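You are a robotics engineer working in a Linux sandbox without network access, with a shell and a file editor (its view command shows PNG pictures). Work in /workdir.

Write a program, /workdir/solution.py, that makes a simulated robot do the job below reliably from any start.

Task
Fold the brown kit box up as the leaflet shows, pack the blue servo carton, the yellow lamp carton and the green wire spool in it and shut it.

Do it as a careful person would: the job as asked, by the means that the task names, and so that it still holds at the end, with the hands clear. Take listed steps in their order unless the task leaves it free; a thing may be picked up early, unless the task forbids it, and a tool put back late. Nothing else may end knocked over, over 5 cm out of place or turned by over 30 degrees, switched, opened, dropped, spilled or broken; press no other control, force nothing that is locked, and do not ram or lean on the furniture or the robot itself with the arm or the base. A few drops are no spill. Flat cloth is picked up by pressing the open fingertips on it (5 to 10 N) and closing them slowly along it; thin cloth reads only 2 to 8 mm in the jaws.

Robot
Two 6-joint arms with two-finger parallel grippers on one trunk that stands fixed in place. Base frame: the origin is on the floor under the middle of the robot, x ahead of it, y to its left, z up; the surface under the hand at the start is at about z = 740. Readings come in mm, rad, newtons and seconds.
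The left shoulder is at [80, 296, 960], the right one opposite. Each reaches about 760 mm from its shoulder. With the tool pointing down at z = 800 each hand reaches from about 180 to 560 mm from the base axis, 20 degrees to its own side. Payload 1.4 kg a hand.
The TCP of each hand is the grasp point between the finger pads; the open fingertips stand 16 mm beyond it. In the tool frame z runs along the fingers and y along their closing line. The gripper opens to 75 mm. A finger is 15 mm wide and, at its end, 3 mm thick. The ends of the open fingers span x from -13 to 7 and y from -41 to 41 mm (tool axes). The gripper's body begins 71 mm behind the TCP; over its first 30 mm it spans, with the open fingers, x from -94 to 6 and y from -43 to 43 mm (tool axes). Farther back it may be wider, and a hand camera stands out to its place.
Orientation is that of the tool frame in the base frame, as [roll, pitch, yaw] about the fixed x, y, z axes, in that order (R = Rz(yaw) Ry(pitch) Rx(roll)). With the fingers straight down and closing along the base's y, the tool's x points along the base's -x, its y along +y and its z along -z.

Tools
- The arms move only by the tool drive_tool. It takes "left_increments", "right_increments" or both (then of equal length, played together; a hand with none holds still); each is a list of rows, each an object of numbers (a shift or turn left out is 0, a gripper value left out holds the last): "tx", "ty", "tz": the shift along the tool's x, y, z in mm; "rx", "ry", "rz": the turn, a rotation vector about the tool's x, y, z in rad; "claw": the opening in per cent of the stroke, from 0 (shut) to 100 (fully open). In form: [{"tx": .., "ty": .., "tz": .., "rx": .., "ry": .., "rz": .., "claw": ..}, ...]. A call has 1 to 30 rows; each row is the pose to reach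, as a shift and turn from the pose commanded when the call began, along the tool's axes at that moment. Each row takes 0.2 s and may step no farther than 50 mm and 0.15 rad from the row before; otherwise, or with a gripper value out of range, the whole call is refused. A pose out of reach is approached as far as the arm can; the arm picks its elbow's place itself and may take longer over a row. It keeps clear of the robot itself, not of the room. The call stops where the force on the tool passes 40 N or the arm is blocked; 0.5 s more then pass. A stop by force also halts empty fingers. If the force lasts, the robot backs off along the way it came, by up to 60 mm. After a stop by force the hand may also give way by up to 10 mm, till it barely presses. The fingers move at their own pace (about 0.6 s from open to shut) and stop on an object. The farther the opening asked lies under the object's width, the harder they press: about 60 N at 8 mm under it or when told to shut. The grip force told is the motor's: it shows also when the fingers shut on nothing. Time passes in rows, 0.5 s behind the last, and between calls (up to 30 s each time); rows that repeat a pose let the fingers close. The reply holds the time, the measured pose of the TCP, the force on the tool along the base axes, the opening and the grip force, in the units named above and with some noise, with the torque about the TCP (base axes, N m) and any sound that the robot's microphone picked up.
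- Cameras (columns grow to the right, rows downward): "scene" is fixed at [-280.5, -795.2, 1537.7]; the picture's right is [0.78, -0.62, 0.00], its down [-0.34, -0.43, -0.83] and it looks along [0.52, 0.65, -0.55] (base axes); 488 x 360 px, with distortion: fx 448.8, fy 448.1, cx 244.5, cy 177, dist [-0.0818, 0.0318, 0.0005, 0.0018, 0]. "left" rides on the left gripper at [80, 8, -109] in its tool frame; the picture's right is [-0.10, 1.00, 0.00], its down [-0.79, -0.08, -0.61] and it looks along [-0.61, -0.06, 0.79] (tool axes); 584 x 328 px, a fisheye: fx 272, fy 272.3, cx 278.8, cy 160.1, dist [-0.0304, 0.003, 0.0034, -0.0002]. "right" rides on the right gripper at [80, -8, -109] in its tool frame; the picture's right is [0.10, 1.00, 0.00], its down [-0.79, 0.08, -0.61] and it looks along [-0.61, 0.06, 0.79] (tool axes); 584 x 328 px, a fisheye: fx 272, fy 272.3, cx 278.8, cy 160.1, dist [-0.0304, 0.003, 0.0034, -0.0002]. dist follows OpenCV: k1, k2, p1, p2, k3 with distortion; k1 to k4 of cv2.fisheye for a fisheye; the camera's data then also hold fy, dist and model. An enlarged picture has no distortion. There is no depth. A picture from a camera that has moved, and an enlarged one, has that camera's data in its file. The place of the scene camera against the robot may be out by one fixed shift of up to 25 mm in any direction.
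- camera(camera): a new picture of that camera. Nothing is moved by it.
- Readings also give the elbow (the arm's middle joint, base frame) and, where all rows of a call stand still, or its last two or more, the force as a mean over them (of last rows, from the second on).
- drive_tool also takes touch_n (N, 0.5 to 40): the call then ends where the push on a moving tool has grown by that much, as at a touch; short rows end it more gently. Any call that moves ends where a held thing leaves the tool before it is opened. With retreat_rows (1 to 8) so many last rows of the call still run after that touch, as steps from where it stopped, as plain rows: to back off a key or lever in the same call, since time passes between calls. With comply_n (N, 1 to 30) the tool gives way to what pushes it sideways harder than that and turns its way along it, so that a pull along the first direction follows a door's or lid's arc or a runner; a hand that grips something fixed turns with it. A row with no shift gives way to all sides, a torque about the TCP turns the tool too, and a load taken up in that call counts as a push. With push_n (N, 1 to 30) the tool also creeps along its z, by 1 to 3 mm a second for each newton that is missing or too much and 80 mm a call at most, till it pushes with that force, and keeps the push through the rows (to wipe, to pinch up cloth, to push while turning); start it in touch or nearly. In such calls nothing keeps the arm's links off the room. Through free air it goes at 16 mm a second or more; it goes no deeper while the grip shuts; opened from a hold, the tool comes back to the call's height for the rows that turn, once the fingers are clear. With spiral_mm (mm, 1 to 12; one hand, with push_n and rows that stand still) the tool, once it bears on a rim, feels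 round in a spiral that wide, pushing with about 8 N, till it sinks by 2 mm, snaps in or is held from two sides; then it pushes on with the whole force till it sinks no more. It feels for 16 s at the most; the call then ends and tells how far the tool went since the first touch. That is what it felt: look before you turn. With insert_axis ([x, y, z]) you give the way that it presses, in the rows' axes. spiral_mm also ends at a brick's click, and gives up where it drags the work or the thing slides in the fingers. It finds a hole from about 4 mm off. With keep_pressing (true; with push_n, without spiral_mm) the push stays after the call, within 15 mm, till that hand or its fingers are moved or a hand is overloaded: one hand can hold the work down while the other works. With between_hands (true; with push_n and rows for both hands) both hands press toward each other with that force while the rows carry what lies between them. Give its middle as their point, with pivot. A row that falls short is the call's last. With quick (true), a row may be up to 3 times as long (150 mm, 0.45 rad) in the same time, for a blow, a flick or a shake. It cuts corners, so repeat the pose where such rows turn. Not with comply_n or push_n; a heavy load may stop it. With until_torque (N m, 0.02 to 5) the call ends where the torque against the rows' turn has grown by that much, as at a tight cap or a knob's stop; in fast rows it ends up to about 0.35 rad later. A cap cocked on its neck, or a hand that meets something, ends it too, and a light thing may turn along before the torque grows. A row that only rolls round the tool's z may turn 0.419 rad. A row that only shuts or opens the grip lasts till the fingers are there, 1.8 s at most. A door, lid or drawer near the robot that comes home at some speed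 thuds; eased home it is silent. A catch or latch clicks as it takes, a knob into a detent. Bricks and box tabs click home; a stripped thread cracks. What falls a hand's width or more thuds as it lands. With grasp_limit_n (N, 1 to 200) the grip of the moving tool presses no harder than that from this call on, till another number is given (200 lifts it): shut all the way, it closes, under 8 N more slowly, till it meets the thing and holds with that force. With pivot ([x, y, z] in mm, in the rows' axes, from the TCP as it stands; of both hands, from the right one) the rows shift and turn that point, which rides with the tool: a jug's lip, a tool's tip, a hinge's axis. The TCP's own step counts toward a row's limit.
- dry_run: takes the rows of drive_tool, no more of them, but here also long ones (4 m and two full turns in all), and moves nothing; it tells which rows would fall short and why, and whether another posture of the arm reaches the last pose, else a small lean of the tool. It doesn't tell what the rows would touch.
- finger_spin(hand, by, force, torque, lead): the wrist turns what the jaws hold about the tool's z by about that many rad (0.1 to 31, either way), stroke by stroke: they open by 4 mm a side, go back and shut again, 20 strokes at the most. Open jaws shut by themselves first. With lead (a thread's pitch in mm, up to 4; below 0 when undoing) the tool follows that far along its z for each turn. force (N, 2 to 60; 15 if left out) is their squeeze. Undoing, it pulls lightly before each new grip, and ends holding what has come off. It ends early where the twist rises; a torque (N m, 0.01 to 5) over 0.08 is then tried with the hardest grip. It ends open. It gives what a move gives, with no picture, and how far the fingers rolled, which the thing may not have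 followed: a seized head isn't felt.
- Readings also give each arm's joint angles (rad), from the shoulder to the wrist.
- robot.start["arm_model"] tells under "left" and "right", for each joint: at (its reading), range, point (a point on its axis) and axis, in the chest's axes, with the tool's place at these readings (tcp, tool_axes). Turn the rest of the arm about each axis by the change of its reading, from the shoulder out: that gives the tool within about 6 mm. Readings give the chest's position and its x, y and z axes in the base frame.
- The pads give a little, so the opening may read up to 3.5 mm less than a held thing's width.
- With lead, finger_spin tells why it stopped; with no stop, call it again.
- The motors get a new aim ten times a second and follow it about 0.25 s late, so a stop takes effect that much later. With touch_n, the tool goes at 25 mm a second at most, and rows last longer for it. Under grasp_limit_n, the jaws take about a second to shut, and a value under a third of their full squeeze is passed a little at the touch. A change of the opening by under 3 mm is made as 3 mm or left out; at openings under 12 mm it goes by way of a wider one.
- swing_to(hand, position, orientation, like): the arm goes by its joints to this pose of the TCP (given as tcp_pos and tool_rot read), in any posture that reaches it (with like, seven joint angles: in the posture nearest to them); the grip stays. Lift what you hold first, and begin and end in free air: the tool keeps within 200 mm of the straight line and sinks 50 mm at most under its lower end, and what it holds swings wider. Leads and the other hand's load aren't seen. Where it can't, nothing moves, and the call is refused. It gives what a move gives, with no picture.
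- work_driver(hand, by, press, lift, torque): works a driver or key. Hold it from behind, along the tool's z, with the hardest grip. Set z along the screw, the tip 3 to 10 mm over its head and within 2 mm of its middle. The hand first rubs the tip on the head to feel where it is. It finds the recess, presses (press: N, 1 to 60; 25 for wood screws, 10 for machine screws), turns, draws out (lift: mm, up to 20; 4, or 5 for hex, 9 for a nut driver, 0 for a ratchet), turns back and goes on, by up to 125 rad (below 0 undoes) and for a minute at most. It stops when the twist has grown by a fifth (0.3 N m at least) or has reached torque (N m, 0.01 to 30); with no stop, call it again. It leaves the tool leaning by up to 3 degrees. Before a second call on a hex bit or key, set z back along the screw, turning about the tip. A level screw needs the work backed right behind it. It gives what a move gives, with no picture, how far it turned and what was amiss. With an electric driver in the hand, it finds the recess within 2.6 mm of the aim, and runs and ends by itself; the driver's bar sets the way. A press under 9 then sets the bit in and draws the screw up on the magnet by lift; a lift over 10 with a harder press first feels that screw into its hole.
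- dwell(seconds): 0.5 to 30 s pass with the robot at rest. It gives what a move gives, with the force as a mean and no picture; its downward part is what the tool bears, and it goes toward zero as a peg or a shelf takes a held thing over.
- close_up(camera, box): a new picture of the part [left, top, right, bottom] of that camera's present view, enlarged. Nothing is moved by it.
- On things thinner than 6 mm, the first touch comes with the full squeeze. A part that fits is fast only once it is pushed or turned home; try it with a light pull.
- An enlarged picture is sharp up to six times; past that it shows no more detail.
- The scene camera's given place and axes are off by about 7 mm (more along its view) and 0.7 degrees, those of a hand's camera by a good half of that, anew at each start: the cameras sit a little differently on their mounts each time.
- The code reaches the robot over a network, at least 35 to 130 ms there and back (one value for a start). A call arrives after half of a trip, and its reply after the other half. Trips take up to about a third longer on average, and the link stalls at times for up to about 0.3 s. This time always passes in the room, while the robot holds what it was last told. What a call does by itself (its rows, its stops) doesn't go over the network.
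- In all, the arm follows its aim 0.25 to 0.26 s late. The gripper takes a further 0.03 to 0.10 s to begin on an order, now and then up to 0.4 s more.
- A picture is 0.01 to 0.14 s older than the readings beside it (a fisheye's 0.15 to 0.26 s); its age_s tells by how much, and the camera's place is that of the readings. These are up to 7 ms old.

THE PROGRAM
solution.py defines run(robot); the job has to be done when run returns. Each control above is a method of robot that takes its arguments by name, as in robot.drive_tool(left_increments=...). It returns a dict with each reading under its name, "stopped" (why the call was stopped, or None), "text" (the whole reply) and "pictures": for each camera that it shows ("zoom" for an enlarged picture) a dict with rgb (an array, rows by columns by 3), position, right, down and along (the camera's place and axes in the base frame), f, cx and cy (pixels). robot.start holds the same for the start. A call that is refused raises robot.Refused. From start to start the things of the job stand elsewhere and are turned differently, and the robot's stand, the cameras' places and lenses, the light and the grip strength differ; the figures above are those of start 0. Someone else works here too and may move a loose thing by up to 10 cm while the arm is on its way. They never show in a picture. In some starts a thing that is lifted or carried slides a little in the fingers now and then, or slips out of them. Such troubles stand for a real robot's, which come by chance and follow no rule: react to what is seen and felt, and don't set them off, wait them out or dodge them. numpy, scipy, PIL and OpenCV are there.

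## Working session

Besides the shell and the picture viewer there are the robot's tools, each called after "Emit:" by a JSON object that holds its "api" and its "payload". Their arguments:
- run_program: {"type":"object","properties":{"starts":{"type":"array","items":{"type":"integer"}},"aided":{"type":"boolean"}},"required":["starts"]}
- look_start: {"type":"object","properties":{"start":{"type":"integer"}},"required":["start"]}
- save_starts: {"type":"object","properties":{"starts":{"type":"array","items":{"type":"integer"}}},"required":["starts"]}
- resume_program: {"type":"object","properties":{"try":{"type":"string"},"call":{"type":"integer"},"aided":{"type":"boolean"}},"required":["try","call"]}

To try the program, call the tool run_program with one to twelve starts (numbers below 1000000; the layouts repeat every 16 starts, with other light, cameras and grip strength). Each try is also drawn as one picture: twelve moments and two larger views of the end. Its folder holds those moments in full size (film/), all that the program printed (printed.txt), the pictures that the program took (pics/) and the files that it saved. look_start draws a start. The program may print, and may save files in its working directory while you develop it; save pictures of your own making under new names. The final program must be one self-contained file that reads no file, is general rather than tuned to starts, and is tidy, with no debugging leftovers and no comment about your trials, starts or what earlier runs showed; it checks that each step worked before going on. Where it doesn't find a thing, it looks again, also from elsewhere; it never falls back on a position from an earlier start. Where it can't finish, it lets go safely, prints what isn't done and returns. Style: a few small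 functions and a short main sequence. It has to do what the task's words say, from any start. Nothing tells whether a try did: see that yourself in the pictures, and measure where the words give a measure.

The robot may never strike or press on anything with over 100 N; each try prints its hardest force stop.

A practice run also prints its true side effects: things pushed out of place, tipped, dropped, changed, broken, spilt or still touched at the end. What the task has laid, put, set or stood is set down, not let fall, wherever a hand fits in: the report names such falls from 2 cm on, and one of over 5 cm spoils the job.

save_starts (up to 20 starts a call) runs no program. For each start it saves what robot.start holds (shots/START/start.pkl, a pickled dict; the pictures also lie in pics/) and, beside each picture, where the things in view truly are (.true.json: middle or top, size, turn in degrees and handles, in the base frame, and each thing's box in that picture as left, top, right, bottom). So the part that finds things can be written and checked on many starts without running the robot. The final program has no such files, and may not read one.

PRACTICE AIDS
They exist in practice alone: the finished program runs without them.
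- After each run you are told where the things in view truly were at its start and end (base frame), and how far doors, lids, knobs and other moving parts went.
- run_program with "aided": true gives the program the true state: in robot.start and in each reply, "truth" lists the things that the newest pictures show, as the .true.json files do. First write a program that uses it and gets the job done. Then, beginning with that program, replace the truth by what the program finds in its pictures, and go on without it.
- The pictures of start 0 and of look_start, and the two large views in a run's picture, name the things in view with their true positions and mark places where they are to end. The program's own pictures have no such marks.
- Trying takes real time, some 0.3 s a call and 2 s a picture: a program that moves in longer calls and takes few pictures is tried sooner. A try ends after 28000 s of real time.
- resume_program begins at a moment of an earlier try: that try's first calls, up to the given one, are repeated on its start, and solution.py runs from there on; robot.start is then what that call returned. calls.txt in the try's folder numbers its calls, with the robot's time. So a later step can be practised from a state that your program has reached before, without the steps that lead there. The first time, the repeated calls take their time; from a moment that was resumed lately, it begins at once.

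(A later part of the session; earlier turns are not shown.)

Emit:
{"api": "run_program", "payload": {"starts": [0,1,2,3,5,7,8,9,10,11,12,15], "aided": true}}

```text
start 0: the program ran to its end; ended at 1369 s after 666 calls; force stops 0; side effects: none; picture: runs/068_start0/film.png
truly, at the start (base frame, mm): brown kit box middle [432.0, -23.0, 741.0], turned 163.0 degrees; blue servo carton middle [386.0, 298.0, 751.0], turned 152.0 degrees; brown kit box inside top [432.0, -25.0, 743.0], turned 163.0 degrees; yellow lamp carton middle [528.0, 266.0, 750.0], turned -165.0 degrees; green wire spool middle [699.0, 191.0, 751.0], turned -28.0 degrees; brown kit box right back ear middle [290.0, -89.0, 741.0], turned to 0.0 degrees (shut 90.0, open 0.0); brown kit box right side middle [322.0, 11.0, 741.0], turned to 0.0 degrees (shut 90.0, open 0.0); brown kit box right front ear middle [354.0, 114.0, 741.0], turned to -0.0 degrees (shut 90.0, open 0.0); brown kit box right lid wing middle [269.0, -192.0, 741.0], turned to 0.0 degrees (shut 90.0, open 0.0); brown kit box back wall middle [400.0, -124.0, 741.0], turned to -0.0 degrees (shut 90.0, open 0.0); brown kit box inner wall middle [480.0, 129.0, 741.0], turned to 0.0 degrees (shut 90.0, open 0.0); brown kit box wall top middle [472.0, 104.0, 741.0], turned to -0.0 degrees (shut 90.0, open 0.0); brown kit box lid middle [370.0, -220.0, 741.0], turned to 0.0 degrees (shut 90.0, open 0.0); brown kit box front wall middle [464.0, 77.0, 741.0], turned to -0.0 degrees (shut 90.0, open 0.0); brown kit box left back ear middle [511.0, -158.0, 741.0], turned to 0.0 degrees (shut 90.0, open 0.0); brown kit box left side middle [542.0, -58.0, 741.0], turned to 0.0 degrees (shut 90.0, open 0.0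)
truly, at the end (base frame, mm): brown kit box middle [406.0, -21.0, 741.0], turned 174.0 degrees; blue servo carton middle [431.0, -61.0, 754.0], turned 101.0 degrees; brown kit box inside top [406.0, -23.0, 743.0], turned 174.0 degrees; yellow lamp carton middle [499.0, 299.0, 758.0], turned 167.0 degrees; green wire spool middle [699.0, 191.0, 751.0], turned -28.0 degrees; brown kit box lid flap middle [384.0, -228.0, 910.0], turned to 55.4 degrees (shut 90.0, open 0.0); brown kit box wall top middle [414.0, 57.0, 790.0], turned to 81.5 degrees (shut 90.0, open 0.0); brown kit box left front ear middle [476.0, 50.0, 766.0], turned to 89.9 degrees (shut 90.0, open 0.0); brown kit box front wall middle [414.0, 60.0, 766.0], turned to 89.5 degrees (shut 90.0, open 0.0); brown kit box inner wall middle [413.0, 53.0, 767.0], turned to 97.5 degrees (shut 90.0, open 0.0); brown kit box right front ear middle [351.0, 63.0, 766.0], turned to 89.7 degrees (shut 90.0, open 0.0); brown kit box right lid wing middle [302.0, -165.0, 845.0], turned to 85.5 degrees (shut 90.0, open 0.0); brown kit box lid middle [389.0, -187.0, 831.0], turned to 15.4 degrees (shut 90.0, open 0.0); brown kit box left side middle [497.0, -31.0, 766.0], turned to 88.7 degrees (shut 90.0, open 0.0); brown kit box left lid wing middle [478.0, -184.0, 845.0], turned to 84.9 degrees (shut 90.0, open 0.0); brown kit box right side middle [314.0, -12.0, 766.0], turned to 88.7 degrees (shut 90.0, open 0.0)
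truly, parts that move: brown kit box right back ear turns from 90 (shut) to 0 (open) degrees: 0 at the start, -25.3 to 160.6 on the way, 92.8 at the end; brown kit box right side turns from 90 (shut) to 0 (open) degrees: 0 at the start, 0 to 145.3 on the way, 88.7 at the end; brown kit box right front ear turns from 90 (shut) to 0 (open) degrees: -0 at the start, -25.3 to 162.2 on the way, 89.7 at the end; brown kit box right lid wing turns from 90 (shut) to 0 (open) degrees: 0 at the start, 0 to 151.5 on the way, 85.5 at the end; brown kit box back wall turns from 90 (shut) to 0 (open) degrees: -0 at the start, -0.2 to 90.2 on the way, 37 at the end; brown kit box inner wall turns from 90 (shut) to 0 (open) degrees: 0 at the start, 0 to 124.8 on the way, 97.5 at the end; brown kit box wall top turns from 90 (shut) to 0 (open) degrees: -0 at the start, -0 to 90.4 on the way, 81.5 at the end; brown kit box lid turns from 90 (shut) to 0 (open) degrees: 0 at the start, -0.2 to 39 on the way, 15.4 at the end

start 1: the program ran to its end; ended at 1669 s after 773 calls; force stops 0; side effects: none; picture: runs/068_start1/film.png
truly, at the start (base frame, mm): brown kit box middle [490.0, -44.0, 741.0], turned 172.0 degrees; blue servo carton middle [516.0, 226.0, 751.0], turned -73.0 degrees; brown kit box inside top [489.0, -46.0, 743.0], turned 172.0 degrees; yellow lamp carton middle [592.0, 302.0, 750.0], turned 87.0 degrees; green wire spool middle [703.0, 174.0, 751.0], turned 74.0 degrees; brown kit box right back ear middle [360.0, -132.0, 741.0], turned to 0.0 degrees (shut 90.0, open 0.0); brown kit box right side middle [375.0, -27.0, 741.0], turned to 0.0 degrees (shut 90.0, open 0.0); brown kit box right lid wing middle [355.0, -236.0, 741.0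], turned to 0.0 degrees (shut 90.0, open 0.0); brown kit box back wall middle [474.0, -149.0, 741.0], turned to -0.0 degrees (shut 90.0, open 0.0); brown kit box right front ear middle [391.0, 79.0, 741.0], turned to -0.0 degrees (shut 90.0, open 0.0); brown kit box lid middle [460.0, -248.0, 741.0], turned to 0.0 degrees (shut 90.0, open 0.0); brown kit box front wall middle [505.0, 60.0, 741.0], turned to -0.0 degrees (shut 90.0, open 0.0); folded orange t-shirt middle [41.0, 588.0, 771.0], turned 1.0 degrees; brown kit box wall top middle [509.0, 88.0, 741.0], turned to -0.0 degrees (shut 90.0, open 0.0); folded orange t-shirt middle [38.0, 580.0, 750.0], turned -1.0 degrees; brown kit box inner wall middle [513.0, 114.0, 741.0], turned to 0.0 degrees (shut 90.0, open 0.0)
truly, at the end (base frame, mm): brown kit box middle [409.0, -18.0, 741.0], turned 174.0 degrees; blue servo carton middle [444.0, -53.0, 754.0], turned -70.0 degrees; brown kit box inside top [408.0, -20.0, 743.0], turned 174.0 degrees; yellow lamp carton middle [367.0, -46.0, 753.0], turned -63.0 degrees; green wire spool middle [703.0, 174.0, 751.0], turned 74.0 degrees; brown kit box left front ear middle [479.0, 53.0, 766.0], turned to 89.6 degrees (shut 90.0, open 0.0); brown kit box lid flap middle [386.0, -218.0, 913.0], turned to 56.5 degrees (shut 90.0, open 0.0); brown kit box wall top middle [417.0, 60.0, 789.0], turned to 90.9 degrees (shut 90.0, open 0.0); brown kit box left side middle [500.0, -29.0, 766.0], turned to 89.3 degrees (shut 90.0, open 0.0); brown kit box front wall middle [418.0, 63.0, 766.0], turned to 89.4 degrees (shut 90.0, open 0.0); brown kit box inner wall middle [417.0, 56.0, 766.0], turned to 88.2 degrees (shut 90.0, open 0.0); brown kit box right lid wing middle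 [304.0, -159.0, 845.0], turned to 85.0 degrees (shut 90.0, open 0.0); brown kit box lid middle [390.0, -182.0, 832.0], turned to 19.3 degrees (shut 90.0, open 0.0); brown kit box right front ear middle [355.0, 66.0, 766.0], turned to 89.6 degrees (shut 90.0, open 0.0); brown kit box left back ear middle [464.0, -102.0, 766.0], turned to 91.9 degrees (shut 90.0, open 0.0); box leaflet middle [787.0, -143.0, 873.0], turned -99.0 degrees
truly, parts that move: brown kit box right back ear turns from 90 (shut) to 0 (open) degrees: 0 at the start, -21.3 to 165.2 on the way, 96.7 at the end; brown kit box right side turns from 90 (shut) to 0 (open) degrees: 0 at the start, 0 to 143.9 on the way, 89.3 at the end; brown kit box right lid wing turns from 90 (shut) to 0 (open) degrees: 0 at the start, 0 to 152.4 on the way, 85 at the end; brown kit box back wall turns from 90 (shut) to 0 (open) degrees: -0 at the start, -0.3 to 89 on the way, 35.7 at the end; brown kit box right front ear turns from 90 (shut) to 0 (open) degrees: -0 at the start, -21.3 to 162.3 on the way, 89.6 at the end; brown kit box lid turns from 90 (shut) to 0 (open) degrees: 0 at the start, -0.2 to 46.4 on the way, 19.3 at the end; brown kit box front wall turns from 90 (shut) to 0 (open) degrees: -0 at the start, -0.2 to 90.9 on the way, 89.4 at the end; brown kit box wall top turns from 90 (shut) to 0 (open) degrees: -0 at the start, -0 to 98.7 on the way, 90.9 at the end

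start 2: the program ran to its end; ended at 1940 s after 870 calls; force stops 1, the hardest at 40 N; side effects: none; picture: runs/068_start2/film.png
truly, at the start (base frame, mm): brown kit box middle [414.0, -106.0, 741.0], turned -162.0 degrees; blue servo carton middle [397.0, 198.0, 751.0], turned -97.0 degrees; brown kit box inside top [414.0, -108.0, 743.0], turned -162.0 degrees; yellow lamp carton middle [583.0, 174.0, 750.0], turned 151.0 degrees; green wire spool middle [484.0, 276.0, 751.0], turned 77.0 degrees; brown kit box right front ear middle [271.0, -38.0, 741.0], turned to -0.0 degrees (shut 90.0, open 0.0); brown kit box right side middle [303.0, -141.0, 741.0], turned to 0.0 degrees (shut 90.0, open 0.0); brown kit box front wall middle [382.0, -5.0, 741.0], turned to -0.0 degrees (shut 90.0, open 0.0); brown kit box wall top middle [374.0, 21.0, 741.0], turned to -0.0 degrees (shut 90.0, open 0.0); brown kit box inner wall middle [366.0, 47.0, 741.0], turned to 0.0 degrees (shut 90.0, open 0.0); brown kit box right back ear middle [335.0, -241.0, 741.0], turned to 0.0 degrees (shut 90.0, open 0.0); brown kit box back wall middle [446.0, -207.0, 741.0], turned to -0.0 degrees (shut 90.0, open 0.0); brown kit box left front ear middle [492.0, 31.0, 741.0], turned to -0.0 degrees (shut 90.0, open 0.0); brown kit box left side middle [524.0, -71.0, 741.0], turned to 0.0 degrees (shut 90.0, open 0.0); brown kit box right lid wing middle [376.0, -338.0, 741.0], turned to 0.0 degrees (shut 90.0, open 0.0); brown kit box left back ear middle [556.0, -172.0, 741.0], turned to 0.0 degrees (shut 90.0, open 0.0)
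truly, at the end (base frame, mm): brown kit box middle [414.0, -23.0, 741.0], turned 173.0 degrees; brown kit box inside top [414.0, -24.0, 743.0], turned 173.0 degrees; yellow lamp carton middle [376.0, -49.0, 753.0], turned 138.0 degrees; green wire spool middle [412.0, 1.0, 754.0], turned 70.0 degrees; brown kit box right back ear middle [341.0, -93.0, 766.0], turned to 89.4 degrees (shut 90.0, open 0.0); brown kit box back wall middle [405.0, -105.0, 766.0], turned to 87.5 degrees (shut 90.0, open 0.0); brown kit box left back ear middle [469.0, -108.0, 766.0], turned to 89.4 degrees (shut 90.0, open 0.0); brown kit box wall top middle [424.0, 55.0, 790.0], turned to 88.9 degrees (shut 90.0, open 0.0); brown kit box front wall middle [424.0, 59.0, 766.0], turned to 89.4 degrees (shut 90.0, open 0.0)
truly, parts that move: brown kit box right front ear turns from 90 (shut) to 0 (open) degrees: -0 at the start, -24.8 to 157.5 on the way, 89.6 at the end; brown kit box right side turns from 90 (shut) to 0 (open) degrees: 0 at the start, 0 to 145.1 on the way, 89.7 at the end; brown kit box front wall turns from 90 (shut) to 0 (open) degrees: -0 at the start, -0.2 to 91.5 on the way, 89.4 at the end; brown kit box wall top turns from 90 (shut) to 0 (open) degrees: -0 at the start, -0 to 99.7 on the way, 88.9 at the end; brown kit box inner wall turns from 90 (shut) to 0 (open) degrees: 0 at the start, -1.4 to 109.8 on the way, 90.2 at the end; brown kit box right back ear turns from 90 (shut) to 0 (open) degrees: 0 at the start, -24.8 to 163.4 on the way, 89.4 at the end; brown kit box back wall turns from 90 (shut) to 0 (open) degrees: -0 at the start, -1.1 to 90.6 on the way, 87.5 at the end; brown kit box left front ear turns from 90 (shut) to 0 (open) degrees: -0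 at the start, -21.5 to 160.4 on the way, 89.6 at the end

start 3: the program ran to its end; ended at 1818 s after 576 calls; force stops 0; side effects: none; picture: runs/068_start3/film.png
truly, at the start (base frame, mm): brown kit box middle [404.0, -113.0, 741.0], turned 167.0 degrees; blue servo carton middle [562.0, 172.0, 751.0], turned -151.0 degrees; brown kit box inside top [404.0, -115.0, 743.0], turned 167.0 degrees; yellow lamp carton middle [562.0, 286.0, 750.0], turned 54.0 degrees; green wire spool middle [420.0, 173.0, 751.0], turned -69.0 degrees; brown kit box right side middle [292.0, -87.0, 741.0], turned to 0.0 degrees (shut 90.0, open 0.0); brown kit box right front ear middle [317.0, 18.0, 741.0], turned to -0.0 degrees (shut 90.0, open 0.0); brown kit box front wall middle [429.0, -10.0, 741.0], turned to -0.0 degrees (shut 90.0, open 0.0); brown kit box right back ear middle [268.0, -189.0, 741.0], turned to 0.0 degrees (shut 90.0, open 0.0); brown kit box wall top middle [435.0, 16.0, 741.0], turned to -0.0 degrees (shut 90.0, open 0.0); brown kit box back wall middle [380.0, -216.0, 741.0], turned to -0.0 degrees (shut 90.0, open 0.0); brown kit box inner wall middle [441.0, 43.0, 741.0], turned to 0.0 degrees (shut 90.0, open 0.0); brown kit box left side middle [517.0, -140.0, 741.0], turned to 0.0 degrees (shut 90.0, open 0.0); brown kit box left front ear middle [542.0, -35.0, 741.0], turned to -0.0 degrees (shut 90.0, open 0.0); brown kit box right lid wing middle [254.0, -293.0, 741.0], turned to 0.0 degrees (shut 90.0, open 0.0); brown kit box left back ear middle [493.0, -242.0, 741.0], turned to 0.0 degrees (shut 90.0, open 0.0)
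truly, at the end (base frame, mm): brown kit box middle [438.0, -42.0, 742.0], turned -180.0 degrees; blue servo carton middle [562.0, 172.0, 751.0], turned -151.0 degrees; brown kit box inside top [438.0, -44.0, 743.0], turned -180.0 degrees; yellow lamp carton middle [562.0, 286.0, 750.0], turned 54.0 degrees; green wire spool middle [472.0, 408.0, 751.0], turned -71.0 degrees; brown kit box inner wall middle [437.0, 57.0, 807.0], turned to 11.8 degrees (shut 90.0, open 0.0); brown kit box wall top middle [437.0, 69.0, 782.0], turned to 54.0 degrees (shut 90.0, open 0.0); brown kit box left front ear middle [501.0, 38.0, 767.0], turned to 88.5 degrees (shut 90.0, open 0.0); brown kit box front wall middle [437.0, 55.0, 760.0], turned to 51.1 degrees (shut 90.0, open 0.0); brown kit box right front ear middle [373.0, 37.0, 768.0], turned to 88.4 degrees (shut 90.0, open 0.0); brown kit box left side middle [531.0, -41.0, 766.0], turned to 86.1 degrees (shut 90.0, open 0.0); brown kit box right side middle [344.0, -43.0, 766.0], turned to 84.2 degrees (shut 90.0, open 0.0); brown kit box right lid wing middle [334.0, -252.0, 742.0], turned to 0.1 degrees (shut 90.0, open 0.0); brown kit box left back ear middle [505.0, -120.0, 767.0], turned to 89.9 degrees (shut 90.0, open 0.0); brown kit box lid flap middle [440.0, -344.0, 742.0], turned to 0.0 degrees (shut 90.0, open 0.0); brown kit box right back ear middle [371.0, -124.0, 768.0], turned to 82.8 degrees (shut 90.0, open 0.0)
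truly, parts that move: brown kit box right side turns from 90 (shut) to 0 (open) degrees: 0 at the start, 0 to 143.2 on the way, 84.2 at the end; brown kit box right front ear turns from 90 (shut) to 0 (open) degrees: -0 at the start, -19.4 to 161.7 on the way, 88.4 at the end; brown kit box front wall turns from 90 (shut) to 0 (open) degrees: -0 at the start, -0.1 to 91.2 on the way, 51.1 at the end; brown kit box right back ear turns from 90 (shut) to 0 (open) degrees: 0 at the start, -19.3 to 160 on the way, 82.8 at the end; brown kit box wall top turns from 90 (shut) to 0 (open) degrees: -0 at the start, -0 to 98.4 on the way, 54 at the end; brown kit box back wall turns from 90 (shut) to 0 (open) degrees: -0 at the start, -0.1 to 0.6 on the way, -0 at the end; brown kit box inner wall turns from 90 (shut) to 0 (open) degrees: 0 at the start, -1.2 to 25.5 on the way, 11.8 at the end; brown kit box left side turns from 90 (shut) to 0 (open) degrees: 0 at the start, 0 to 145.9 on the way, 86.1 at the end

start 5: the program ran to its end; ended at 1806 s after 917 calls; force stops 0; side effects: kit box lid is still touched; picture: runs/068_start5/film.png
truly, at the start (base frame, mm): brown kit box middle [356.0, -89.0, 741.0], turned 171.0 degrees; blue servo carton middle [328.0, 202.0, 751.0], turned 138.0 degrees; brown kit box inside top [355.0, -91.0, 743.0], turned 171.0 degrees; yellow lamp carton middle [437.0, 217.0, 750.0], turned 152.0 degrees; green wire spool middle [551.0, 123.0, 751.0], turned -78.0 degrees; brown kit box back wall middle [338.0, -194.0, 741.0], turned to -0.0 degrees (shut 90.0, open 0.0); brown kit box right side middle [241.0, -70.0, 741.0], turned to 0.0 degrees (shut 90.0, open 0.0); brown kit box right back ear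 middle [224.0, -174.0, 741.0], turned to 0.0 degrees (shut 90.0, open 0.0); brown kit box inner wall middle [382.0, 69.0, 741.0], turned to 0.0 degrees (shut 90.0, open 0.0); brown kit box wall top middle [377.0, 42.0, 741.0], turned to -0.0 degrees (shut 90.0, open 0.0); brown kit box front wall middle [373.0, 15.0, 741.0], turned to -0.0 degrees (shut 90.0, open 0.0); brown kit box left side middle [470.0, -108.0, 741.0], turned to 0.0 degrees (shut 90.0, open 0.0); brown kit box left back ear middle [452.0, -212.0, 741.0], turned to 0.0 degrees (shut 90.0, open 0.0); brown kit box lid middle [322.0, -293.0, 741.0], turned to 0.0 degrees (shut 90.0, open 0.0); brown kit box right front ear middle [259.0, 36.0, 741.0], turned to -0.0 degrees (shut 90.0, open 0.0); brown kit box right lid wing middle [217.0, -279.0, 741.0], turned to 0.0 degrees (shut 90.0, open 0.0)
truly, at the end (base frame, mm): brown kit box middle [395.0, 29.0, 741.0], turned 163.0 degrees; blue servo carton middle [430.0, -9.0, 754.0], turned 46.0 degrees; brown kit box inside top [394.0, 27.0, 743.0], turned 163.0 degrees; yellow lamp carton middle [363.0, -5.0, 764.0], turned 170.0 degrees; green wire spool middle [401.0, 45.0, 754.0], turned -93.0 degrees; brown kit box lid middle [375.0, -38.0, 851.0], turned to 58.6 degrees (shut 90.0, open 0.0); brown kit box right lid wing middle [296.0, 4.0, 845.0], turned to 87.6 degrees (shut 90.0, open 0.0); brown kit box lid flap middle [390.0, 14.0, 920.0], turned to 56.4 degrees (shut 90.0, open 0.0); brown kit box right back ear middle [310.0, -27.0, 766.0], turned to 90.1 degrees (shut 90.0, open 0.0); brown kit box back wall middle [368.0, -61.0, 762.0], turned to 59.1 degrees (shut 90.0, open 0.0); brown kit box left lid wing middle [464.0, -47.0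, 845.0], turned to 87.6 degrees (shut 90.0, open 0.0); brown kit box right side middle [307.0, 55.0, 766.0], turned to 89.2 degrees (shut 90.0, open 0.0); brown kit box left back ear middle [434.0, -65.0, 766.0], turned to 89.2 degrees (shut 90.0, open 0.0); brown kit box wall top middle [417.0, 104.0, 790.0], turned to 89.8 degrees (shut 90.0, open 0.0); brown kit box left side middle [483.0, 3.0, 766.0], turned to 89.2 degrees (shut 90.0, open 0.0); brown kit box right front ear middle [357.0, 122.0, 766.0], turned to 89.6 degrees (shut 90.0, open 0.0)
truly, parts that move: brown kit box back wall turns from 90 (shut) to 0 (open) degrees: -0 at the start, -0.9 to 90.7 on the way, 59.1 at the end; brown kit box right side turns from 90 (shut) to 0 (open) degrees: 0 at the start, 0 to 144 on the way, 89.2 at the end; brown kit box right back ear turns from 90 (shut) to 0 (open) degrees: 0 at the start, -21.7 to 161 on the way, 90.1 at the end; brown kit box inner wall turns from 90 (shut) to 0 (open) degrees: 0 at the start, -1.2 to 110.3 on the way, 89.4 at the end; brown kit box wall top turns from 90 (shut) to 0 (open) degrees: -0 at the start, -0.1 to 96.5 on the way, 89.8 at the end; brown kit box front wall turns from 90 (shut) to 0 (open) degrees: -0 at the start, -0.1 to 90.8 on the way, 89.4 at the end; brown kit box left side turns from 90 (shut) to 0 (open) degrees: 0 at the start, 0 to 145.6 on the way, 89.2 at the end; brown kit box left back ear turns from 90 (shut) to 0 (open) degrees: 0 at the start, -26 to 154.3 on the way, 89.2 at the end

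start 7: the program ran to its end; ended at 1368 s after 641 calls; force stops 0; side effects: none; picture: runs/068_start7/film.png
truly, at the start (base frame, mm): brown kit box middle [428.0, -64.0, 741.0], turned 141.0 degrees; blue servo carton middle [525.0, 281.0, 751.0], turned -162.0 degrees; brown kit box inside top [426.0, -66.0, 743.0], turned 141.0 degrees; yellow lamp carton middle [551.0, 189.0, 750.0], turned -81.0 degrees; green wire spool middle [699.0, 155.0, 751.0], turned -24.0 degrees; brown kit box right back ear middle [272.0, -74.0, 741.0], turned to 0.0 degrees (shut 90.0, open 0.0); brown kit box back wall middle [361.0, -147.0, 741.0], turned to -0.0 degrees (shut 90.0, open 0.0); brown kit box right side middle [337.0, 8.0, 741.0], turned to 0.0 degrees (shut 90.0, open 0.0); brown kit box right lid wing middle [214.0, -162.0, 741.0], turned to 0.0 degrees (shut 90.0, open 0.0); brown kit box lid middle [298.0, -225.0, 741.0], turned to -0.0 degrees (shut 90.0, open 0.0); brown kit box left back ear middle [452.0, -219.0, 741.0], turned to 0.0 degrees (shut 90.0, open 0.0); brown kit box right front ear middle [405.0, 92.0, 741.0], turned to -0.0 degrees (shut 90.0, open 0.0); brown kit box left lid wing middle [379.0, -294.0, 741.0], turned to 0.0 degrees (shut 90.0, open 0.0); brown kit box left side middle [518.0, -137.0, 741.0], turned to 0.0 degrees (shut 90.0, open 0.0); brown kit box lid flap middle [238.0, -300.0, 741.0], turned to 0.0 degrees (shut 90.0, open 0.0); brown kit box front wall middle [494.0, 18.0, 741.0], turned to -0.0 degrees (shut 90.0, open 0.0)
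truly, at the end (base frame, mm): brown kit box middle [408.0, -14.0, 741.0], turned 174.0 degrees; blue servo carton middle [446.0, -42.0, 754.0], turned -164.0 degrees; brown kit box inside top [408.0, -16.0, 743.0], turned 174.0 degrees; yellow lamp carton middle [368.0, -38.0, 753.0], turned -48.0 degrees; green wire spool middle [699.0, 155.0, 751.0], turned -24.0 degrees; brown kit box lid flap middle [390.0, -199.0, 928.0], turned to 32.1 degrees (shut 90.0, open 0.0); brown kit box wall top middle [415.0, 64.0, 790.0], turned to 88.1 degrees (shut 90.0, open 0.0); brown kit box left side middle [499.0, -23.0, 766.0], turned to 89.1 degrees (shut 90.0, open 0.0); brown kit box front wall middle [416.0, 68.0, 766.0], turned to 89.4 degrees (shut 90.0, open 0.0); brown kit box inner wall middle [415.0, 61.0, 766.0], turned to 91.1 degrees (shut 90.0, open 0.0); brown kit box right lid wing middle [306.0, -143.0, 852.0], turned to 85.1 degrees (shut 90.0, open 0.0); brown kit box lid middle [393.0, -167.0, 840.0], turned to 23.4 degrees (shut 90.0, open 0.0); brown kit box right front ear middle [353.0, 70.0, 766.0], turned to 89.6 degrees (shut 90.0, open 0.0); box leaflet middle [737.0, -143.0, 873.0], turned -99.0 degrees; brown kit box left lid wing middle [483.0, -160.0, 852.0], turned to 84.4 degrees (shut 90.0, open 0.0); brown kit box right side middle [316.0, -5.0, 766.0], turned to 89.1 degrees (shut 90.0, open 0.0)
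truly, parts that move: brown kit box right back ear turns from 90 (shut) to 0 (open) degrees: 0 at the start, -24.4 to 163.1 on the way, 94.5 at the end; brown kit box back wall turns from 90 (shut) to 0 (open) degrees: -0 at the start, -0.2 to 90 on the way, 39.6 at the end; brown kit box right side turns from 90 (shut) to 0 (open) degrees: 0 at the start, 0 to 144.9 on the way, 89.1 at the end; brown kit box right lid wing turns from 90 (shut) to 0 (open) degrees: 0 at the start, 0 to 151.2 on the way, 85.1 at the end; brown kit box lid turns from 90 (shut) to 0 (open) degrees: -0 at the start, -0.4 to 55 on the way, 23.4 at the end; brown kit box left back ear turns from 90 (shut) to 0 (open) degrees: 0 at the start, -27.9 to 151.4 on the way, 88.7 at the end; brown kit box right front ear turns from 90 (shut) to 0 (open) degrees: -0 at the start, -24.4 to 161.3 on the way, 89.6 at the end; brown kit box left lid wing turns from 90 (shut) to 0 (open) degrees: 0 at the start, 0 to 149.7 on the way, 84.4 at the end

start 8: the program ran to its end; ended at 1698 s after 801 calls; force stops 0; side effects: none; picture: runs/068_start8/film.png
truly, at the start (base frame, mm): brown kit box middle [351.0, -79.0, 741.0], turned 173.0 degrees; blue servo carton middle [587.0, 241.0, 751.0], turned -69.0 degrees; brown kit box inside top [351.0, -81.0, 743.0], turned 173.0 degrees; yellow lamp carton middle [341.0, 196.0, 750.0], turned 100.0 degrees; green wire spool middle [387.0, 321.0, 751.0], turned 171.0 degrees; brown kit box right side middle [236.0, -66.0, 741.0], turned to 0.0 degrees (shut 90.0, open 0.0); brown kit box right front ear middle [249.0, 41.0, 741.0], turned to -0.0 degrees (shut 90.0, open 0.0); brown kit box right back ear middle [224.0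, -170.0, 741.0], turned to 0.0 degrees (shut 90.0, open 0.0); brown kit box front wall middle [363.0, 26.0, 741.0], turned to -0.0 degrees (shut 90.0, open 0.0); brown kit box inner wall middle [369.0, 80.0, 741.0], turned to 0.0 degrees (shut 90.0, open 0.0); brown kit box wall top middle [366.0, 53.0, 741.0], turned to -0.0 degrees (shut 90.0, open 0.0); brown kit box back wall middle [339.0, -184.0, 741.0], turned to -0.0 degrees (shut 90.0, open 0.0); brown kit box left side middle [466.0, -93.0, 741.0], turned to 0.0 degrees (shut 90.0, open 0.0); brown kit box left front ear middle [478.0, 14.0, 741.0], turned to -0.0 degrees (shut 90.0, open 0.0); brown kit box right lid wing middle [222.0, -275.0, 741.0], turned to 0.0 degrees (shut 90.0, open 0.0); brown kit box left back ear middle [453.0, -197.0, 741.0], turned to 0.0 degrees (shut 90.0, open 0.0)
truly, at the end (base frame, mm): brown kit box middle [387.0, -17.0, 741.0], turned 174.0 degrees; blue servo carton middle [429.0, -59.0, 754.0], turned -73.0 degrees; brown kit box inside top [387.0, -19.0, 743.0], turned 174.0 degrees; yellow lamp carton middle [355.0, -54.0, 753.0], turned -178.0 degrees; green wire spool middle [380.0, 6.0, 754.0], turned 169.0 degrees; brown kit box right back ear middle [315.0, -88.0, 766.0], turned to 89.5 degrees (shut 90.0, open 0.0); brown kit box back wall middle [379.0, -99.0, 766.0], turned to 87.5 degrees (shut 90.0, open 0.0); brown kit box left back ear middle [443.0, -101.0, 766.0], turned to 89.5 degrees (shut 90.0, open 0.0); brown kit box wall top middle [395.0, 61.0, 790.0], turned to 88.1 degrees (shut 90.0, open 0.0); brown kit box front wall middle [395.0, 65.0, 766.0], turned to 89.4 degrees (shut 90.0, open 0.0); brown kit box inner wall middle [395.0,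 57.0, 766.0], turned to 91.0 degrees (shut 90.0, open 0.0); brown kit box lid flap middle [394.0, 53.0, 766.0], turned to 85.6 degrees (shut 90.0, open 0.0)
truly, parts that move: brown kit box right side turns from 90 (shut) to 0 (open) degrees: 0 at the start, 0 to 143.4 on the way, 89.5 at the end; brown kit box right front ear turns from 90 (shut) to 0 (open) degrees: -0 at the start, -20.1 to 159.8 on the way, 89.6 at the end; brown kit box right back ear turns from 90 (shut) to 0 (open) degrees: 0 at the start, -20 to 163.2 on the way, 89.5 at the end; brown kit box front wall turns from 90 (shut) to 0 (open) degrees: -0 at the start, -0.5 to 91.5 on the way, 89.4 at the end; brown kit box inner wall turns from 90 (shut) to 0 (open) degrees: 0 at the start, -0.8 to 110.8 on the way, 91 at the end; brown kit box wall top turns from 90 (shut) to 0 (open) degrees: -0 at the start, -0 to 96.6 on the way, 88.1 at the end; brown kit box back wall turns from 90 (shut) to 0 (open) degrees: -0 at the start, -0.9 to 90.6 on the way, 87.5 at the end; brown kit box left side turns from 90 (shut) to 0 (open) degrees: 0 at the start, 0 to 145.8 on the way, 89.5 at the end

start 9: the program ran to its end; ended at 2192 s after 1020 calls; force stops 0; side effects: none; picture: runs/068_start9/film.png
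truly, at the start (base frame, mm): brown kit box middle [470.0, -26.0, 741.0], turned -171.0 degrees; blue servo carton middle [461.0, 300.0, 751.0], turned 50.0 degrees; brown kit box inside top [470.0, -27.0, 743.0], turned -171.0 degrees; yellow lamp carton middle [625.0, 320.0, 750.0], turned 55.0 degrees; green wire spool middle [596.0, 184.0, 751.0], turned -4.0 degrees; brown kit box right side middle [355.0, -43.0, 741.0], turned to 0.0 degrees (shut 90.0, open 0.0); brown kit box right front ear middle [339.0, 63.0, 741.0], turned to -0.0 degrees (shut 90.0, open 0.0); brown kit box right back ear middle [372.0, -147.0, 741.0], turned to 0.0 degrees (shut 90.0, open 0.0); brown kit box front wall middle [453.0, 79.0, 741.0], turned to -0.0 degrees (shut 90.0, open 0.0); folded orange t-shirt middle [41.0, 588.0, 771.0], turned 1.0 degrees; brown kit box wall top middle [449.0, 106.0, 741.0], turned to -0.0 degrees (shut 90.0, open 0.0); folded orange t-shirt middle [38.0, 580.0, 750.0], turned -1.0 degrees; brown kit box back wall middle [486.0, -130.0, 741.0], turned to -0.0 degrees (shut 90.0, open 0.0); brown kit box inner wall middle [445.0, 133.0, 741.0], turned to 0.0 degrees (shut 90.0, open 0.0); brown kit box right lid wing middle [398.0, -249.0, 741.0], turned to 0.0 degrees (shut 90.0, open 0.0); brown kit box lid middle [502.0, -229.0, 741.0], turned to 0.0 degrees (shut 90.0, open 0.0)
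truly, at the end (base frame, mm): brown kit box middle [406.0, -12.0, 741.0], turned 175.0 degrees; blue servo carton middle [443.0, -46.0, 754.0], turned -64.0 degrees; brown kit box inside top [406.0, -13.0, 743.0], turned 175.0 degrees; yellow lamp carton middle [625.0, 320.0, 750.0], turned 55.0 degrees; green wire spool middle [486.0, 434.0, 751.0], turned -23.0 degrees; brown kit box lid flap middle [391.0, -188.0, 926.0], turned to 55.2 degrees (shut 90.0, open 0.0); brown kit box left front ear middle [476.0, 61.0, 766.0], turned to 89.6 degrees (shut 90.0, open 0.0); brown kit box wall top middle [413.0, 67.0, 790.0], turned to 84.0 degrees (shut 90.0, open 0.0); brown kit box front wall middle [414.0, 70.0, 766.0], turned to 89.4 degrees (shut 90.0, open 0.0); brown kit box inner wall middle [413.0, 63.0, 767.0], turned to 95.1 degrees (shut 90.0, open 0.0); brown kit box right lid wing middle [306.0, -141.0, 851.0], turned to 85.2 degrees (shut 90.0, open 0.0); brown kit box lid middle [393.0, -164.0, 840.0], turned to 25.2 degrees (shut 90.0, open 0.0); brown kit box right front ear middle [351.0, 72.0, 766.0], turned to 89.6 degrees (shut 90.0, open 0.0); brown kit box left side middle [498.0, -20.0, 766.0], turned to 88.9 degrees (shut 90.0, open 0.0); brown kit box left lid wing middle [482.0, -157.0, 851.0], turned to 85.0 degrees (shut 90.0, open 0.0); brown kit box right side middle [315.0, -3.0, 766.0], turned to 88.9 degrees (shut 90.0, open 0.0)
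truly, parts that move: brown kit box right side turns from 90 (shut) to 0 (open) degrees: 0 at the start, 0 to 145.1 on the way, 88.9 at the end; brown kit box right front ear turns from 90 (shut) to 0 (open) degrees: -0 at the start, -24.9 to 158.6 on the way, 89.6 at the end; brown kit box right back ear turns from 90 (shut) to 0 (open) degrees: 0 at the start, -24.8 to 167.2 on the way, 97.8 at the end; brown kit box front wall turns from 90 (shut) to 0 (open) degrees: -0 at the start, -0.2 to 90.6 on the way, 89.4 at the end; brown kit box wall top turns from 90 (shut) to 0 (open) degrees: -0 at the start, -0 to 90.4 on the way, 84 at the end; brown kit box back wall turns from 90 (shut) to 0 (open) degrees: -0 at the start, -0.5 to 87.7 on the way, 38.6 at the end; brown kit box inner wall turns from 90 (shut) to 0 (open) degrees: 0 at the start, 0 to 127 on the way, 95.1 at the end; brown kit box right lid wing turns from 90 (shut) to 0 (open) degrees: 0 at the start, -0.3 to 151.4 on the way, 85.2 at the end

start 10: the program ran to its end; ended at 1415 s after 654 calls; force stops 0; side effects: none; picture: runs/068_start10/film.png
truly, at the start (base frame, mm): brown kit box middle [427.0, -77.0, 741.0], turned 147.0 degrees; blue servo carton middle [511.0, 313.0, 751.0], turned -129.0 degrees; brown kit box inside top [426.0, -79.0, 743.0], turned 147.0 degrees; yellow lamp carton middle [604.0, 153.0, 750.0], turned 167.0 degrees; green wire spool middle [429.0, 167.0, 751.0], turned 92.0 degrees; brown kit box right back ear middle [273.0, -102.0, 741.0], turned to 0.0 degrees (shut 90.0, open 0.0); brown kit box right side middle [330.0, -14.0, 741.0], turned to 0.0 degrees (shut 90.0, open 0.0); brown kit box back wall middle [369.0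, -166.0, 741.0], turned to -0.0 degrees (shut 90.0, open 0.0); brown kit box right lid wing middle [224.0, -194.0, 741.0], turned to 0.0 degrees (shut 90.0, open 0.0); brown kit box lid middle [314.0, -250.0, 741.0], turned to 0.0 degrees (shut 90.0, open 0.0); brown kit box right front ear middle [389.0, 76.0, 741.0], turned to -0.0 degrees (shut 90.0, open 0.0); brown kit box front wall middle [485.0, 11.0, 741.0], turned to -0.0 degrees (shut 90.0, open 0.0); brown kit box left back ear middle [466.0, -229.0, 741.0], turned to 0.0 degrees (shut 90.0, open 0.0); brown kit box left side middle [523.0, -141.0, 741.0], turned to 0.0 degrees (shut 90.0, open 0.0); brown kit box wall top middle [500.0, 34.0, 741.0], turned to -0.0 degrees (shut 90.0, open 0.0); brown kit box left lid wing middle [400.0, -310.0, 741.0], turned to 0.0 degrees (shut 90.0, open 0.0)
truly, at the end (base frame, mm): brown kit box middle [410.0, -19.0, 741.0], turned 175.0 degrees; blue servo carton middle [452.0, -62.0, 754.0], turned 110.0 degrees; brown kit box inside top [410.0, -20.0, 743.0], turned 175.0 degrees; yellow lamp carton middle [604.0, 153.0, 750.0], turned 167.0 degrees; green wire spool middle [429.0, 167.0, 751.0], turned 92.0 degrees; brown kit box wall top middle [417.0, 60.0, 790.0], turned to 89.5 degrees (shut 90.0, open 0.0); brown kit box front wall middle [418.0, 63.0, 766.0], turned to 89.4 degrees (shut 90.0, open 0.0); brown kit box inner wall middle [417.0, 56.0, 766.0], turned to 89.7 degrees (shut 90.0, open 0.0); brown kit box right front ear middle [355.0, 65.0, 766.0], turned to 89.6 degrees (shut 90.0, open 0.0); brown kit box left side middle [501.0, -27.0, 766.0], turned to 89.2 degrees (shut 90.0, open 0.0); brown kit box lid flap middle [393.0, -193.0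, 927.0], turned to 56.1 degrees (shut 90.0, open 0.0); brown kit box right side middle [319.0, -10.0, 766.0], turned to 89.7 degrees (shut 90.0, open 0.0); brown kit box left back ear middle [467.0, -102.0, 766.0], turned to 91.4 degrees (shut 90.0, open 0.0); brown kit box right lid wing middle [309.0, -146.0, 852.0], turned to 85.2 degrees (shut 90.0, open 0.0); brown kit box lid middle [396.0, -170.0, 841.0], turned to 25.0 degrees (shut 90.0, open 0.0); brown kit box right back ear middle [338.0, -89.0, 766.0], turned to 93.7 degrees (shut 90.0, open 0.0)
truly, parts that move: brown kit box right back ear turns from 90 (shut) to 0 (open) degrees: 0 at the start, -27.9 to 161.3 on the way, 93.7 at the end; brown kit box right side turns from 90 (shut) to 0 (open) degrees: 0 at the start, 0 to 146.8 on the way, 89.7 at the end; brown kit box back wall turns from 90 (shut) to 0 (open) degrees: -0 at the start, -0.4 to 90.1 on the way, 39.4 at the end; brown kit box right lid wing turns from 90 (shut) to 0 (open) degrees: 0 at the start, 0 to 150.6 on the way, 85.2 at the end; brown kit box lid turns from 90 (shut) to 0 (open) degrees: 0 at the start, -0.2 to 53.2 on the way, 25 at the end; brown kit box right front ear turns from 90 (shut) to 0 (open) degrees: -0 at the start, -27.9 to 160.7 on the way, 89.6 at the end; brown kit box front wall turns from 90 (shut) to 0 (open) degrees: -0 at the start, -0.2 to 91 on the way, 89.4 at the end; brown kit box left back ear turns from 90 (shut) to 0 (open) degrees: 0 at the start, -15.7 to 158.3 on the way, 91.4 at the end

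start 11: the program ran to its end; ended at 1997 s after 947 calls; force stops 0; side effects: none; picture: runs/068_start11/film.png
truly, at the start (base frame, mm): brown kit box middle [454.0, -115.0, 741.0], turned 175.0 degrees; blue servo carton middle [437.0, 182.0, 751.0], turned 101.0 degrees; brown kit box inside top [454.0, -117.0, 743.0], turned 175.0 degrees; yellow lamp carton middle [548.0, 289.0, 750.0], turned 94.0 degrees; green wire spool middle [694.0, 224.0, 751.0], turned 87.0 degrees; brown kit box right side middle [339.0, -106.0, 741.0], turned to 0.0 degrees (shut 90.0, open 0.0); brown kit box right front ear middle [348.0, 1.0, 741.0], turned to -0.0 degrees (shut 90.0, open 0.0); brown kit box inner wall middle [467.0, 45.0, 741.0], turned to 0.0 degrees (shut 90.0, open 0.0); brown kit box right back ear middle [331.0, -211.0, 741.0], turned to 0.0 degrees (shut 90.0, open 0.0); brown kit box wall top middle [465.0, 18.0, 741.0], turned to -0.0 degrees (shut 90.0, open 0.0); brown kit box front wall middle [463.0, -9.0, 741.0], turned to -0.0 degrees (shut 90.0, open 0.0); brown kit box back wall middle [446.0, -220.0, 741.0], turned to -0.0 degrees (shut 90.0, open 0.0); brown kit box right lid wing middle [332.0, -315.0, 741.0], turned to 0.0 degrees (shut 90.0, open 0.0); brown kit box left front ear middle [578.0, -17.0, 741.0], turned to -0.0 degrees (shut 90.0, open 0.0); brown kit box lid middle [438.0, -321.0, 741.0], turned to 0.0 degrees (shut 90.0, open 0.0); brown kit box left side middle [570.0, -124.0, 741.0], turned to 0.0 degrees (shut 90.0, open 0.0)
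truly, at the end (base frame, mm): brown kit box middle [407.0, -16.0, 741.0], turned 174.0 degrees; blue servo carton middle [447.0, -57.0, 754.0], turned 113.0 degrees; brown kit box inside top [407.0, -18.0, 743.0], turned 174.0 degrees; yellow lamp carton middle [368.0, -44.0, 753.0], turned 133.0 degrees; green wire spool middle [694.0, 224.0, 751.0], turned 87.0 degrees; brown kit box lid flap middle [387.0, -214.0, 915.0], turned to 56.1 degrees (shut 90.0, open 0.0); brown kit box right lid wing middle [304.0, -156.0, 847.0], turned to 85.0 degrees (shut 90.0, open 0.0); brown kit box wall top middle [415.0, 62.0, 790.0], turned to 89.6 degrees (shut 90.0, open 0.0); brown kit box front wall middle [416.0, 65.0, 766.0], turned to 89.4 degrees (shut 90.0, open 0.0); brown kit box inner wall middle [415.0, 58.0, 766.0], turned to 89.5 degrees (shut 90.0, open 0.0); brown kit box lid middle [391.0, -179.0, 834.0], turned to 18.5 degrees (shut 90.0, open 0.0); brown kit box left side middle [499.0, -25.0, 766.0], turned to 89.2 degrees (shut 90.0, open 0.0); brown kit box right front ear middle [353.0, 68.0, 766.0], turned to 89.6 degrees (shut 90.0, open 0.0); brown kit box left lid wing middle [480.0, -174.0, 847.0], turned to 85.6 degrees (shut 90.0, open 0.0); box leaflet middle [737.0, -131.0, 873.0], turned -101.0 degrees; brown kit box left back ear middle [464.0, -99.0, 766.0], turned to 93.3 degrees (shut 90.0, open 0.0)
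truly, parts that move: brown kit box right side turns from 90 (shut) to 0 (open) degrees: 0 at the start, 0 to 145.6 on the way, 89.2 at the end; brown kit box right front ear turns from 90 (shut) to 0 (open) degrees: -0 at the start, -26.2 to 159.1 on the way, 89.6 at the end; brown kit box inner wall turns from 90 (shut) to 0 (open) degrees: 0 at the start, -1.3 to 110.5 on the way, 89.5 at the end; brown kit box right back ear turns from 90 (shut) to 0 (open) degrees: 0 at the start, -26.1 to 164.8 on the way, 90.8 at the end; brown kit box wall top turns from 90 (shut) to 0 (open) degrees: -0 at the start, -0.1 to 97.9 on the way, 89.6 at the end; brown kit box front wall turns from 90 (shut) to 0 (open) degrees: -0 at the start, -0.1 to 99.6 on the way, 89.4 at the end; brown kit box back wall turns from 90 (shut) to 0 (open) degrees: -0 at the start, -0.4 to 87.3 on the way, 37 at the end; brown kit box right lid wing turns from 90 (shut) to 0 (open) degrees: 0 at the start, 0 to 152.6 on the way, 85 at the end

start 12: the program ran to its end; ended at 1497 s after 706 calls; force stops 3, the hardest at 40 N; side effects: none; picture: runs/068_start12/film.png
truly, at the start (base frame, mm): brown kit box middle [358.0, -133.0, 741.0], turned -166.0 degrees; blue servo carton middle [625.0, 207.0, 751.0], turned -106.0 degrees; brown kit box inside top [358.0, -135.0, 743.0], turned -166.0 degrees; yellow lamp carton middle [576.0, 294.0, 750.0], turned -143.0 degrees; green wire spool middle [429.0, 101.0, 751.0], turned -101.0 degrees; brown kit box front wall middle [333.0, -30.0, 741.0], turned to -0.0 degrees (shut 90.0, open 0.0); brown kit box wall top middle [326.0, -4.0, 741.0], turned to -0.0 degrees (shut 90.0, open 0.0); brown kit box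 inner wall middle [320.0, 23.0, 741.0], turned to 0.0 degrees (shut 90.0, open 0.0); brown kit box right front ear middle [220.0, -56.0, 741.0], turned to -0.0 degrees (shut 90.0, open 0.0); brown kit box right side middle [245.0, -160.0, 741.0], turned to 0.0 degrees (shut 90.0, open 0.0); brown kit box left front ear middle [445.0, -1.0, 741.0], turned to -0.0 degrees (shut 90.0, open 0.0); brown kit box left side middle [470.0, -106.0, 741.0], turned to 0.0 degrees (shut 90.0, open 0.0); brown kit box back wall middle [383.0, -236.0, 741.0], turned to -0.0 degrees (shut 90.0, open 0.0); brown kit box right back ear middle [271.0, -262.0, 741.0], turned to 0.0 degrees (shut 90.0, open 0.0); brown kit box left back ear middle [495.0, -208.0, 741.0], turned to 0.0 degrees (shut 90.0, open 0.0); brown kit box lid middle [407.0, -333.0, 741.0], turned to 0.0 degrees (shut 90.0, open 0.0)
truly, at the end (base frame, mm): brown kit box middle [284.0, 228.0, 741.0], turned -178.0 degrees; blue servo carton middle [625.0, 207.0, 751.0], turned -106.0 degrees; brown kit box inside top [284.0, 227.0, 743.0], turned -178.0 degrees; yellow lamp carton middle [576.0, 294.0, 750.0], turned -143.0 degrees; green wire spool middle [431.0, 293.0, 751.0], turned 143.0 degrees; brown kit box lid flap middle [292.0, -36.0, 849.0], turned to 23.9 degrees (shut 90.0, open 0.0); brown kit box left lid wing middle [395.0, 37.0, 790.0], turned to 0.6 degrees (shut 90.0, open 0.0); brown kit box lid middle [290.0, 36.0, 788.0], turned to 33.0 degrees (shut 90.0, open 0.0); brown kit box wall top middle [281.0, 307.0, 790.0], turned to 87.6 degrees (shut 90.0, open 0.0); brown kit box inner wall middle [281.0, 303.0, 766.0], turned to 91.5 degrees (shut 90.0, open 0.0); brown kit box right front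 ear middle [218.0, 305.0, 766.0], turned to 89.6 degrees (shut 90.0, open 0.0); brown kit box right lid wing middle [184.0, 31.0, 790.0], turned to 0.5 degrees (shut 90.0, open 0.0); brown kit box left front ear middle [344.0, 309.0, 766.0], turned to 89.6 degrees (shut 90.0, open 0.0); box leaflet middle [658.0, -111.0, 873.0], turned -93.0 degrees; brown kit box back wall middle [287.0, 123.0, 742.0], turned to 2.3 degrees (shut 90.0, open 0.0); brown kit box left back ear middle [352.0, 147.0, 766.0], turned to 78.7 degrees (shut 90.0, open 0.0)
truly, parts that move: brown kit box front wall turns from 90 (shut) to 0 (open) degrees: -0 at the start, -0.1 to 93 on the way, 89.4 at the end; brown kit box wall top turns from 90 (shut) to 0 (open) degrees: -0 at the start, -0.1 to 97.9 on the way, 87.6 at the end; brown kit box inner wall turns from 90 (shut) to 0 (open) degrees: 0 at the start, -1.3 to 110 on the way, 91.5 at the end; brown kit box right front ear turns from 90 (shut) to 0 (open) degrees: -0 at the start, -21.8 to 157.8 on the way, 89.6 at the end; brown kit box right side turns from 90 (shut) to 0 (open) degrees: 0 at the start, 0 to 144.1 on the way, 89.1 at the end; brown kit box left front ear turns from 90 (shut) to 0 (open) degrees: -0 at the start, -27.9 to 158.8 on the way, 89.6 at the end; brown kit box left side turns from 90 (shut) to 0 (open) degrees: 0 at the start, 0 to 146.8 on the way, 89.1 at the end; brown kit box back wall turns from 90 (shut) to 0 (open) degrees: -0 at the start, -1.3 to 19.9 on the way, 2.3 at the end

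start 15: the program ran to its end; ended at 1325 s after 636 calls; force stops 0; side effects: none; picture: runs/068_start15/film.png
truly, at the start (base frame, mm): brown kit box middle [453.0, 22.0, 741.0], turned 148.0 degrees; blue servo carton middle [695.0, 236.0, 751.0], turned 115.0 degrees; brown kit box inside top [452.0, 21.0, 743.0], turned 148.0 degrees; yellow lamp carton middle [394.0, 254.0, 750.0], turned -171.0 degrees; green wire spool middle [523.0, 308.0, 751.0], turned -109.0 degrees; brown kit box right back ear middle [300.0, -5.0, 741.0], turned to 0.0 degrees (shut 90.0, open 0.0); brown kit box right lid wing middle [253.0, -99.0, 741.0], turned to 0.0 degrees (shut 90.0, open 0.0); brown kit box right side middle [355.0, 84.0, 741.0], turned to 0.0 degrees (shut 90.0, open 0.0); brown kit box back wall middle [397.0, -67.0, 741.0], turned to -0.0 degrees (shut 90.0, open 0.0); brown kit box lid middle [344.0, -152.0, 741.0], turned to 0.0 degrees (shut 90.0, open 0.0); brown kit box right front ear middle [413.0, 175.0, 741.0], turned to -0.0 degrees (shut 90.0, open 0.0); brown kit box lid flap middle [292.0, -234.0, 741.0], turned to 0.0 degrees (shut 90.0, open 0.0); brown kit box left back ear middle [495.0, -128.0, 741.0], turned to 0.0 degrees (shut 90.0, open 0.0); brown kit box left lid wing middle [431.0, -211.0, 741.0], turned to 0.0 degrees (shut 90.0, open 0.0); brown kit box front wall middle [510.0, 112.0, 741.0], turned to -0.0 degrees (shut 90.0, open 0.0); brown kit box left side middle [551.0, -39.0, 741.0], turned to 0.0 degrees (shut 90.0, open 0.0)
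truly, at the end (base frame, mm): brown kit box middle [409.0, -16.0, 741.0], turned 174.0 degrees; blue servo carton middle [695.0, 236.0, 751.0], turned 115.0 degrees; brown kit box inside top [409.0, -18.0, 743.0], turned 174.0 degrees; yellow lamp carton middle [394.0, 254.0, 750.0], turned -171.0 degrees; green wire spool middle [523.0, 308.0, 751.0], turned -109.0 degrees; brown kit box lid flap middle [391.0, -203.0, 923.0], turned to 54.1 degrees (shut 90.0, open 0.0); brown kit box left front ear middle [479.0, 56.0, 766.0], turned to 89.6 degrees (shut 90.0, open 0.0); brown kit box wall top middle [417.0, 62.0, 789.0], turned to 91.2 degrees (shut 90.0, open 0.0); brown kit box front wall middle [417.0, 65.0, 766.0], turned to 89.4 degrees (shut 90.0, open 0.0); brown kit box right lid wing middle [307.0, -150.0, 851.0], turned to 85.3 degrees (shut 90.0, open 0.0); brown kit box inner wall middle [417.0, 58.0, 766.0], turned to 88.0 degrees (shut 90.0, open 0.0); brown kit box left side middle [501.0, -25.0, 766.0], turned to 89.3 degrees (shut 90.0, open 0.0); brown kit box lid middle [394.0, -172.0, 839.0], turned to 19.7 degrees (shut 90.0, open 0.0); brown kit box right front ear middle [355.0, 68.0, 766.0], turned to 89.6 degrees (shut 90.0, open 0.0); box leaflet middle [737.0, -93.0, 873.0], turned -99.0 degrees; brown kit box right back ear middle [337.0, -86.0, 766.0], turned to 94.3 degrees (shut 90.0, open 0.0)
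truly, parts that move: brown kit box right back ear turns from 90 (shut) to 0 (open) degrees: 0 at the start, -23.2 to 162.3 on the way, 94.3 at the end; brown kit box right lid wing turns from 90 (shut) to 0 (open) degrees: 0 at the start, 0 to 151.2 on the way, 85.3 at the end; brown kit box right side turns from 90 (shut) to 0 (open) degrees: 0 at the start, 0 to 144.5 on the way, 89.3 at the end; brown kit box back wall turns from 90 (shut) to 0 (open) degrees: -0 at the start, -0.5 to 90 on the way, 40.1 at the end; brown kit box lid turns from 90 (shut) to 0 (open) degrees: 0 at the start, -0.2 to 45.4 on the way, 19.7 at the end; brown kit box right front ear turns from 90 (shut) to 0 (open) degrees: -0 at the start, -23.2 to 160.5 on the way, 89.6 at the end; brown kit box lid flap turns from 90 (shut) to 0 (open) degrees: 0 at the start, 0 to 102.7 on the way, 54.1 at the end; brown kit box left back ear turns from 90 (shut) to 0 (open) degrees: 0 at the start, -27.9 to 154.8 on the way, 89.5 at the end
```

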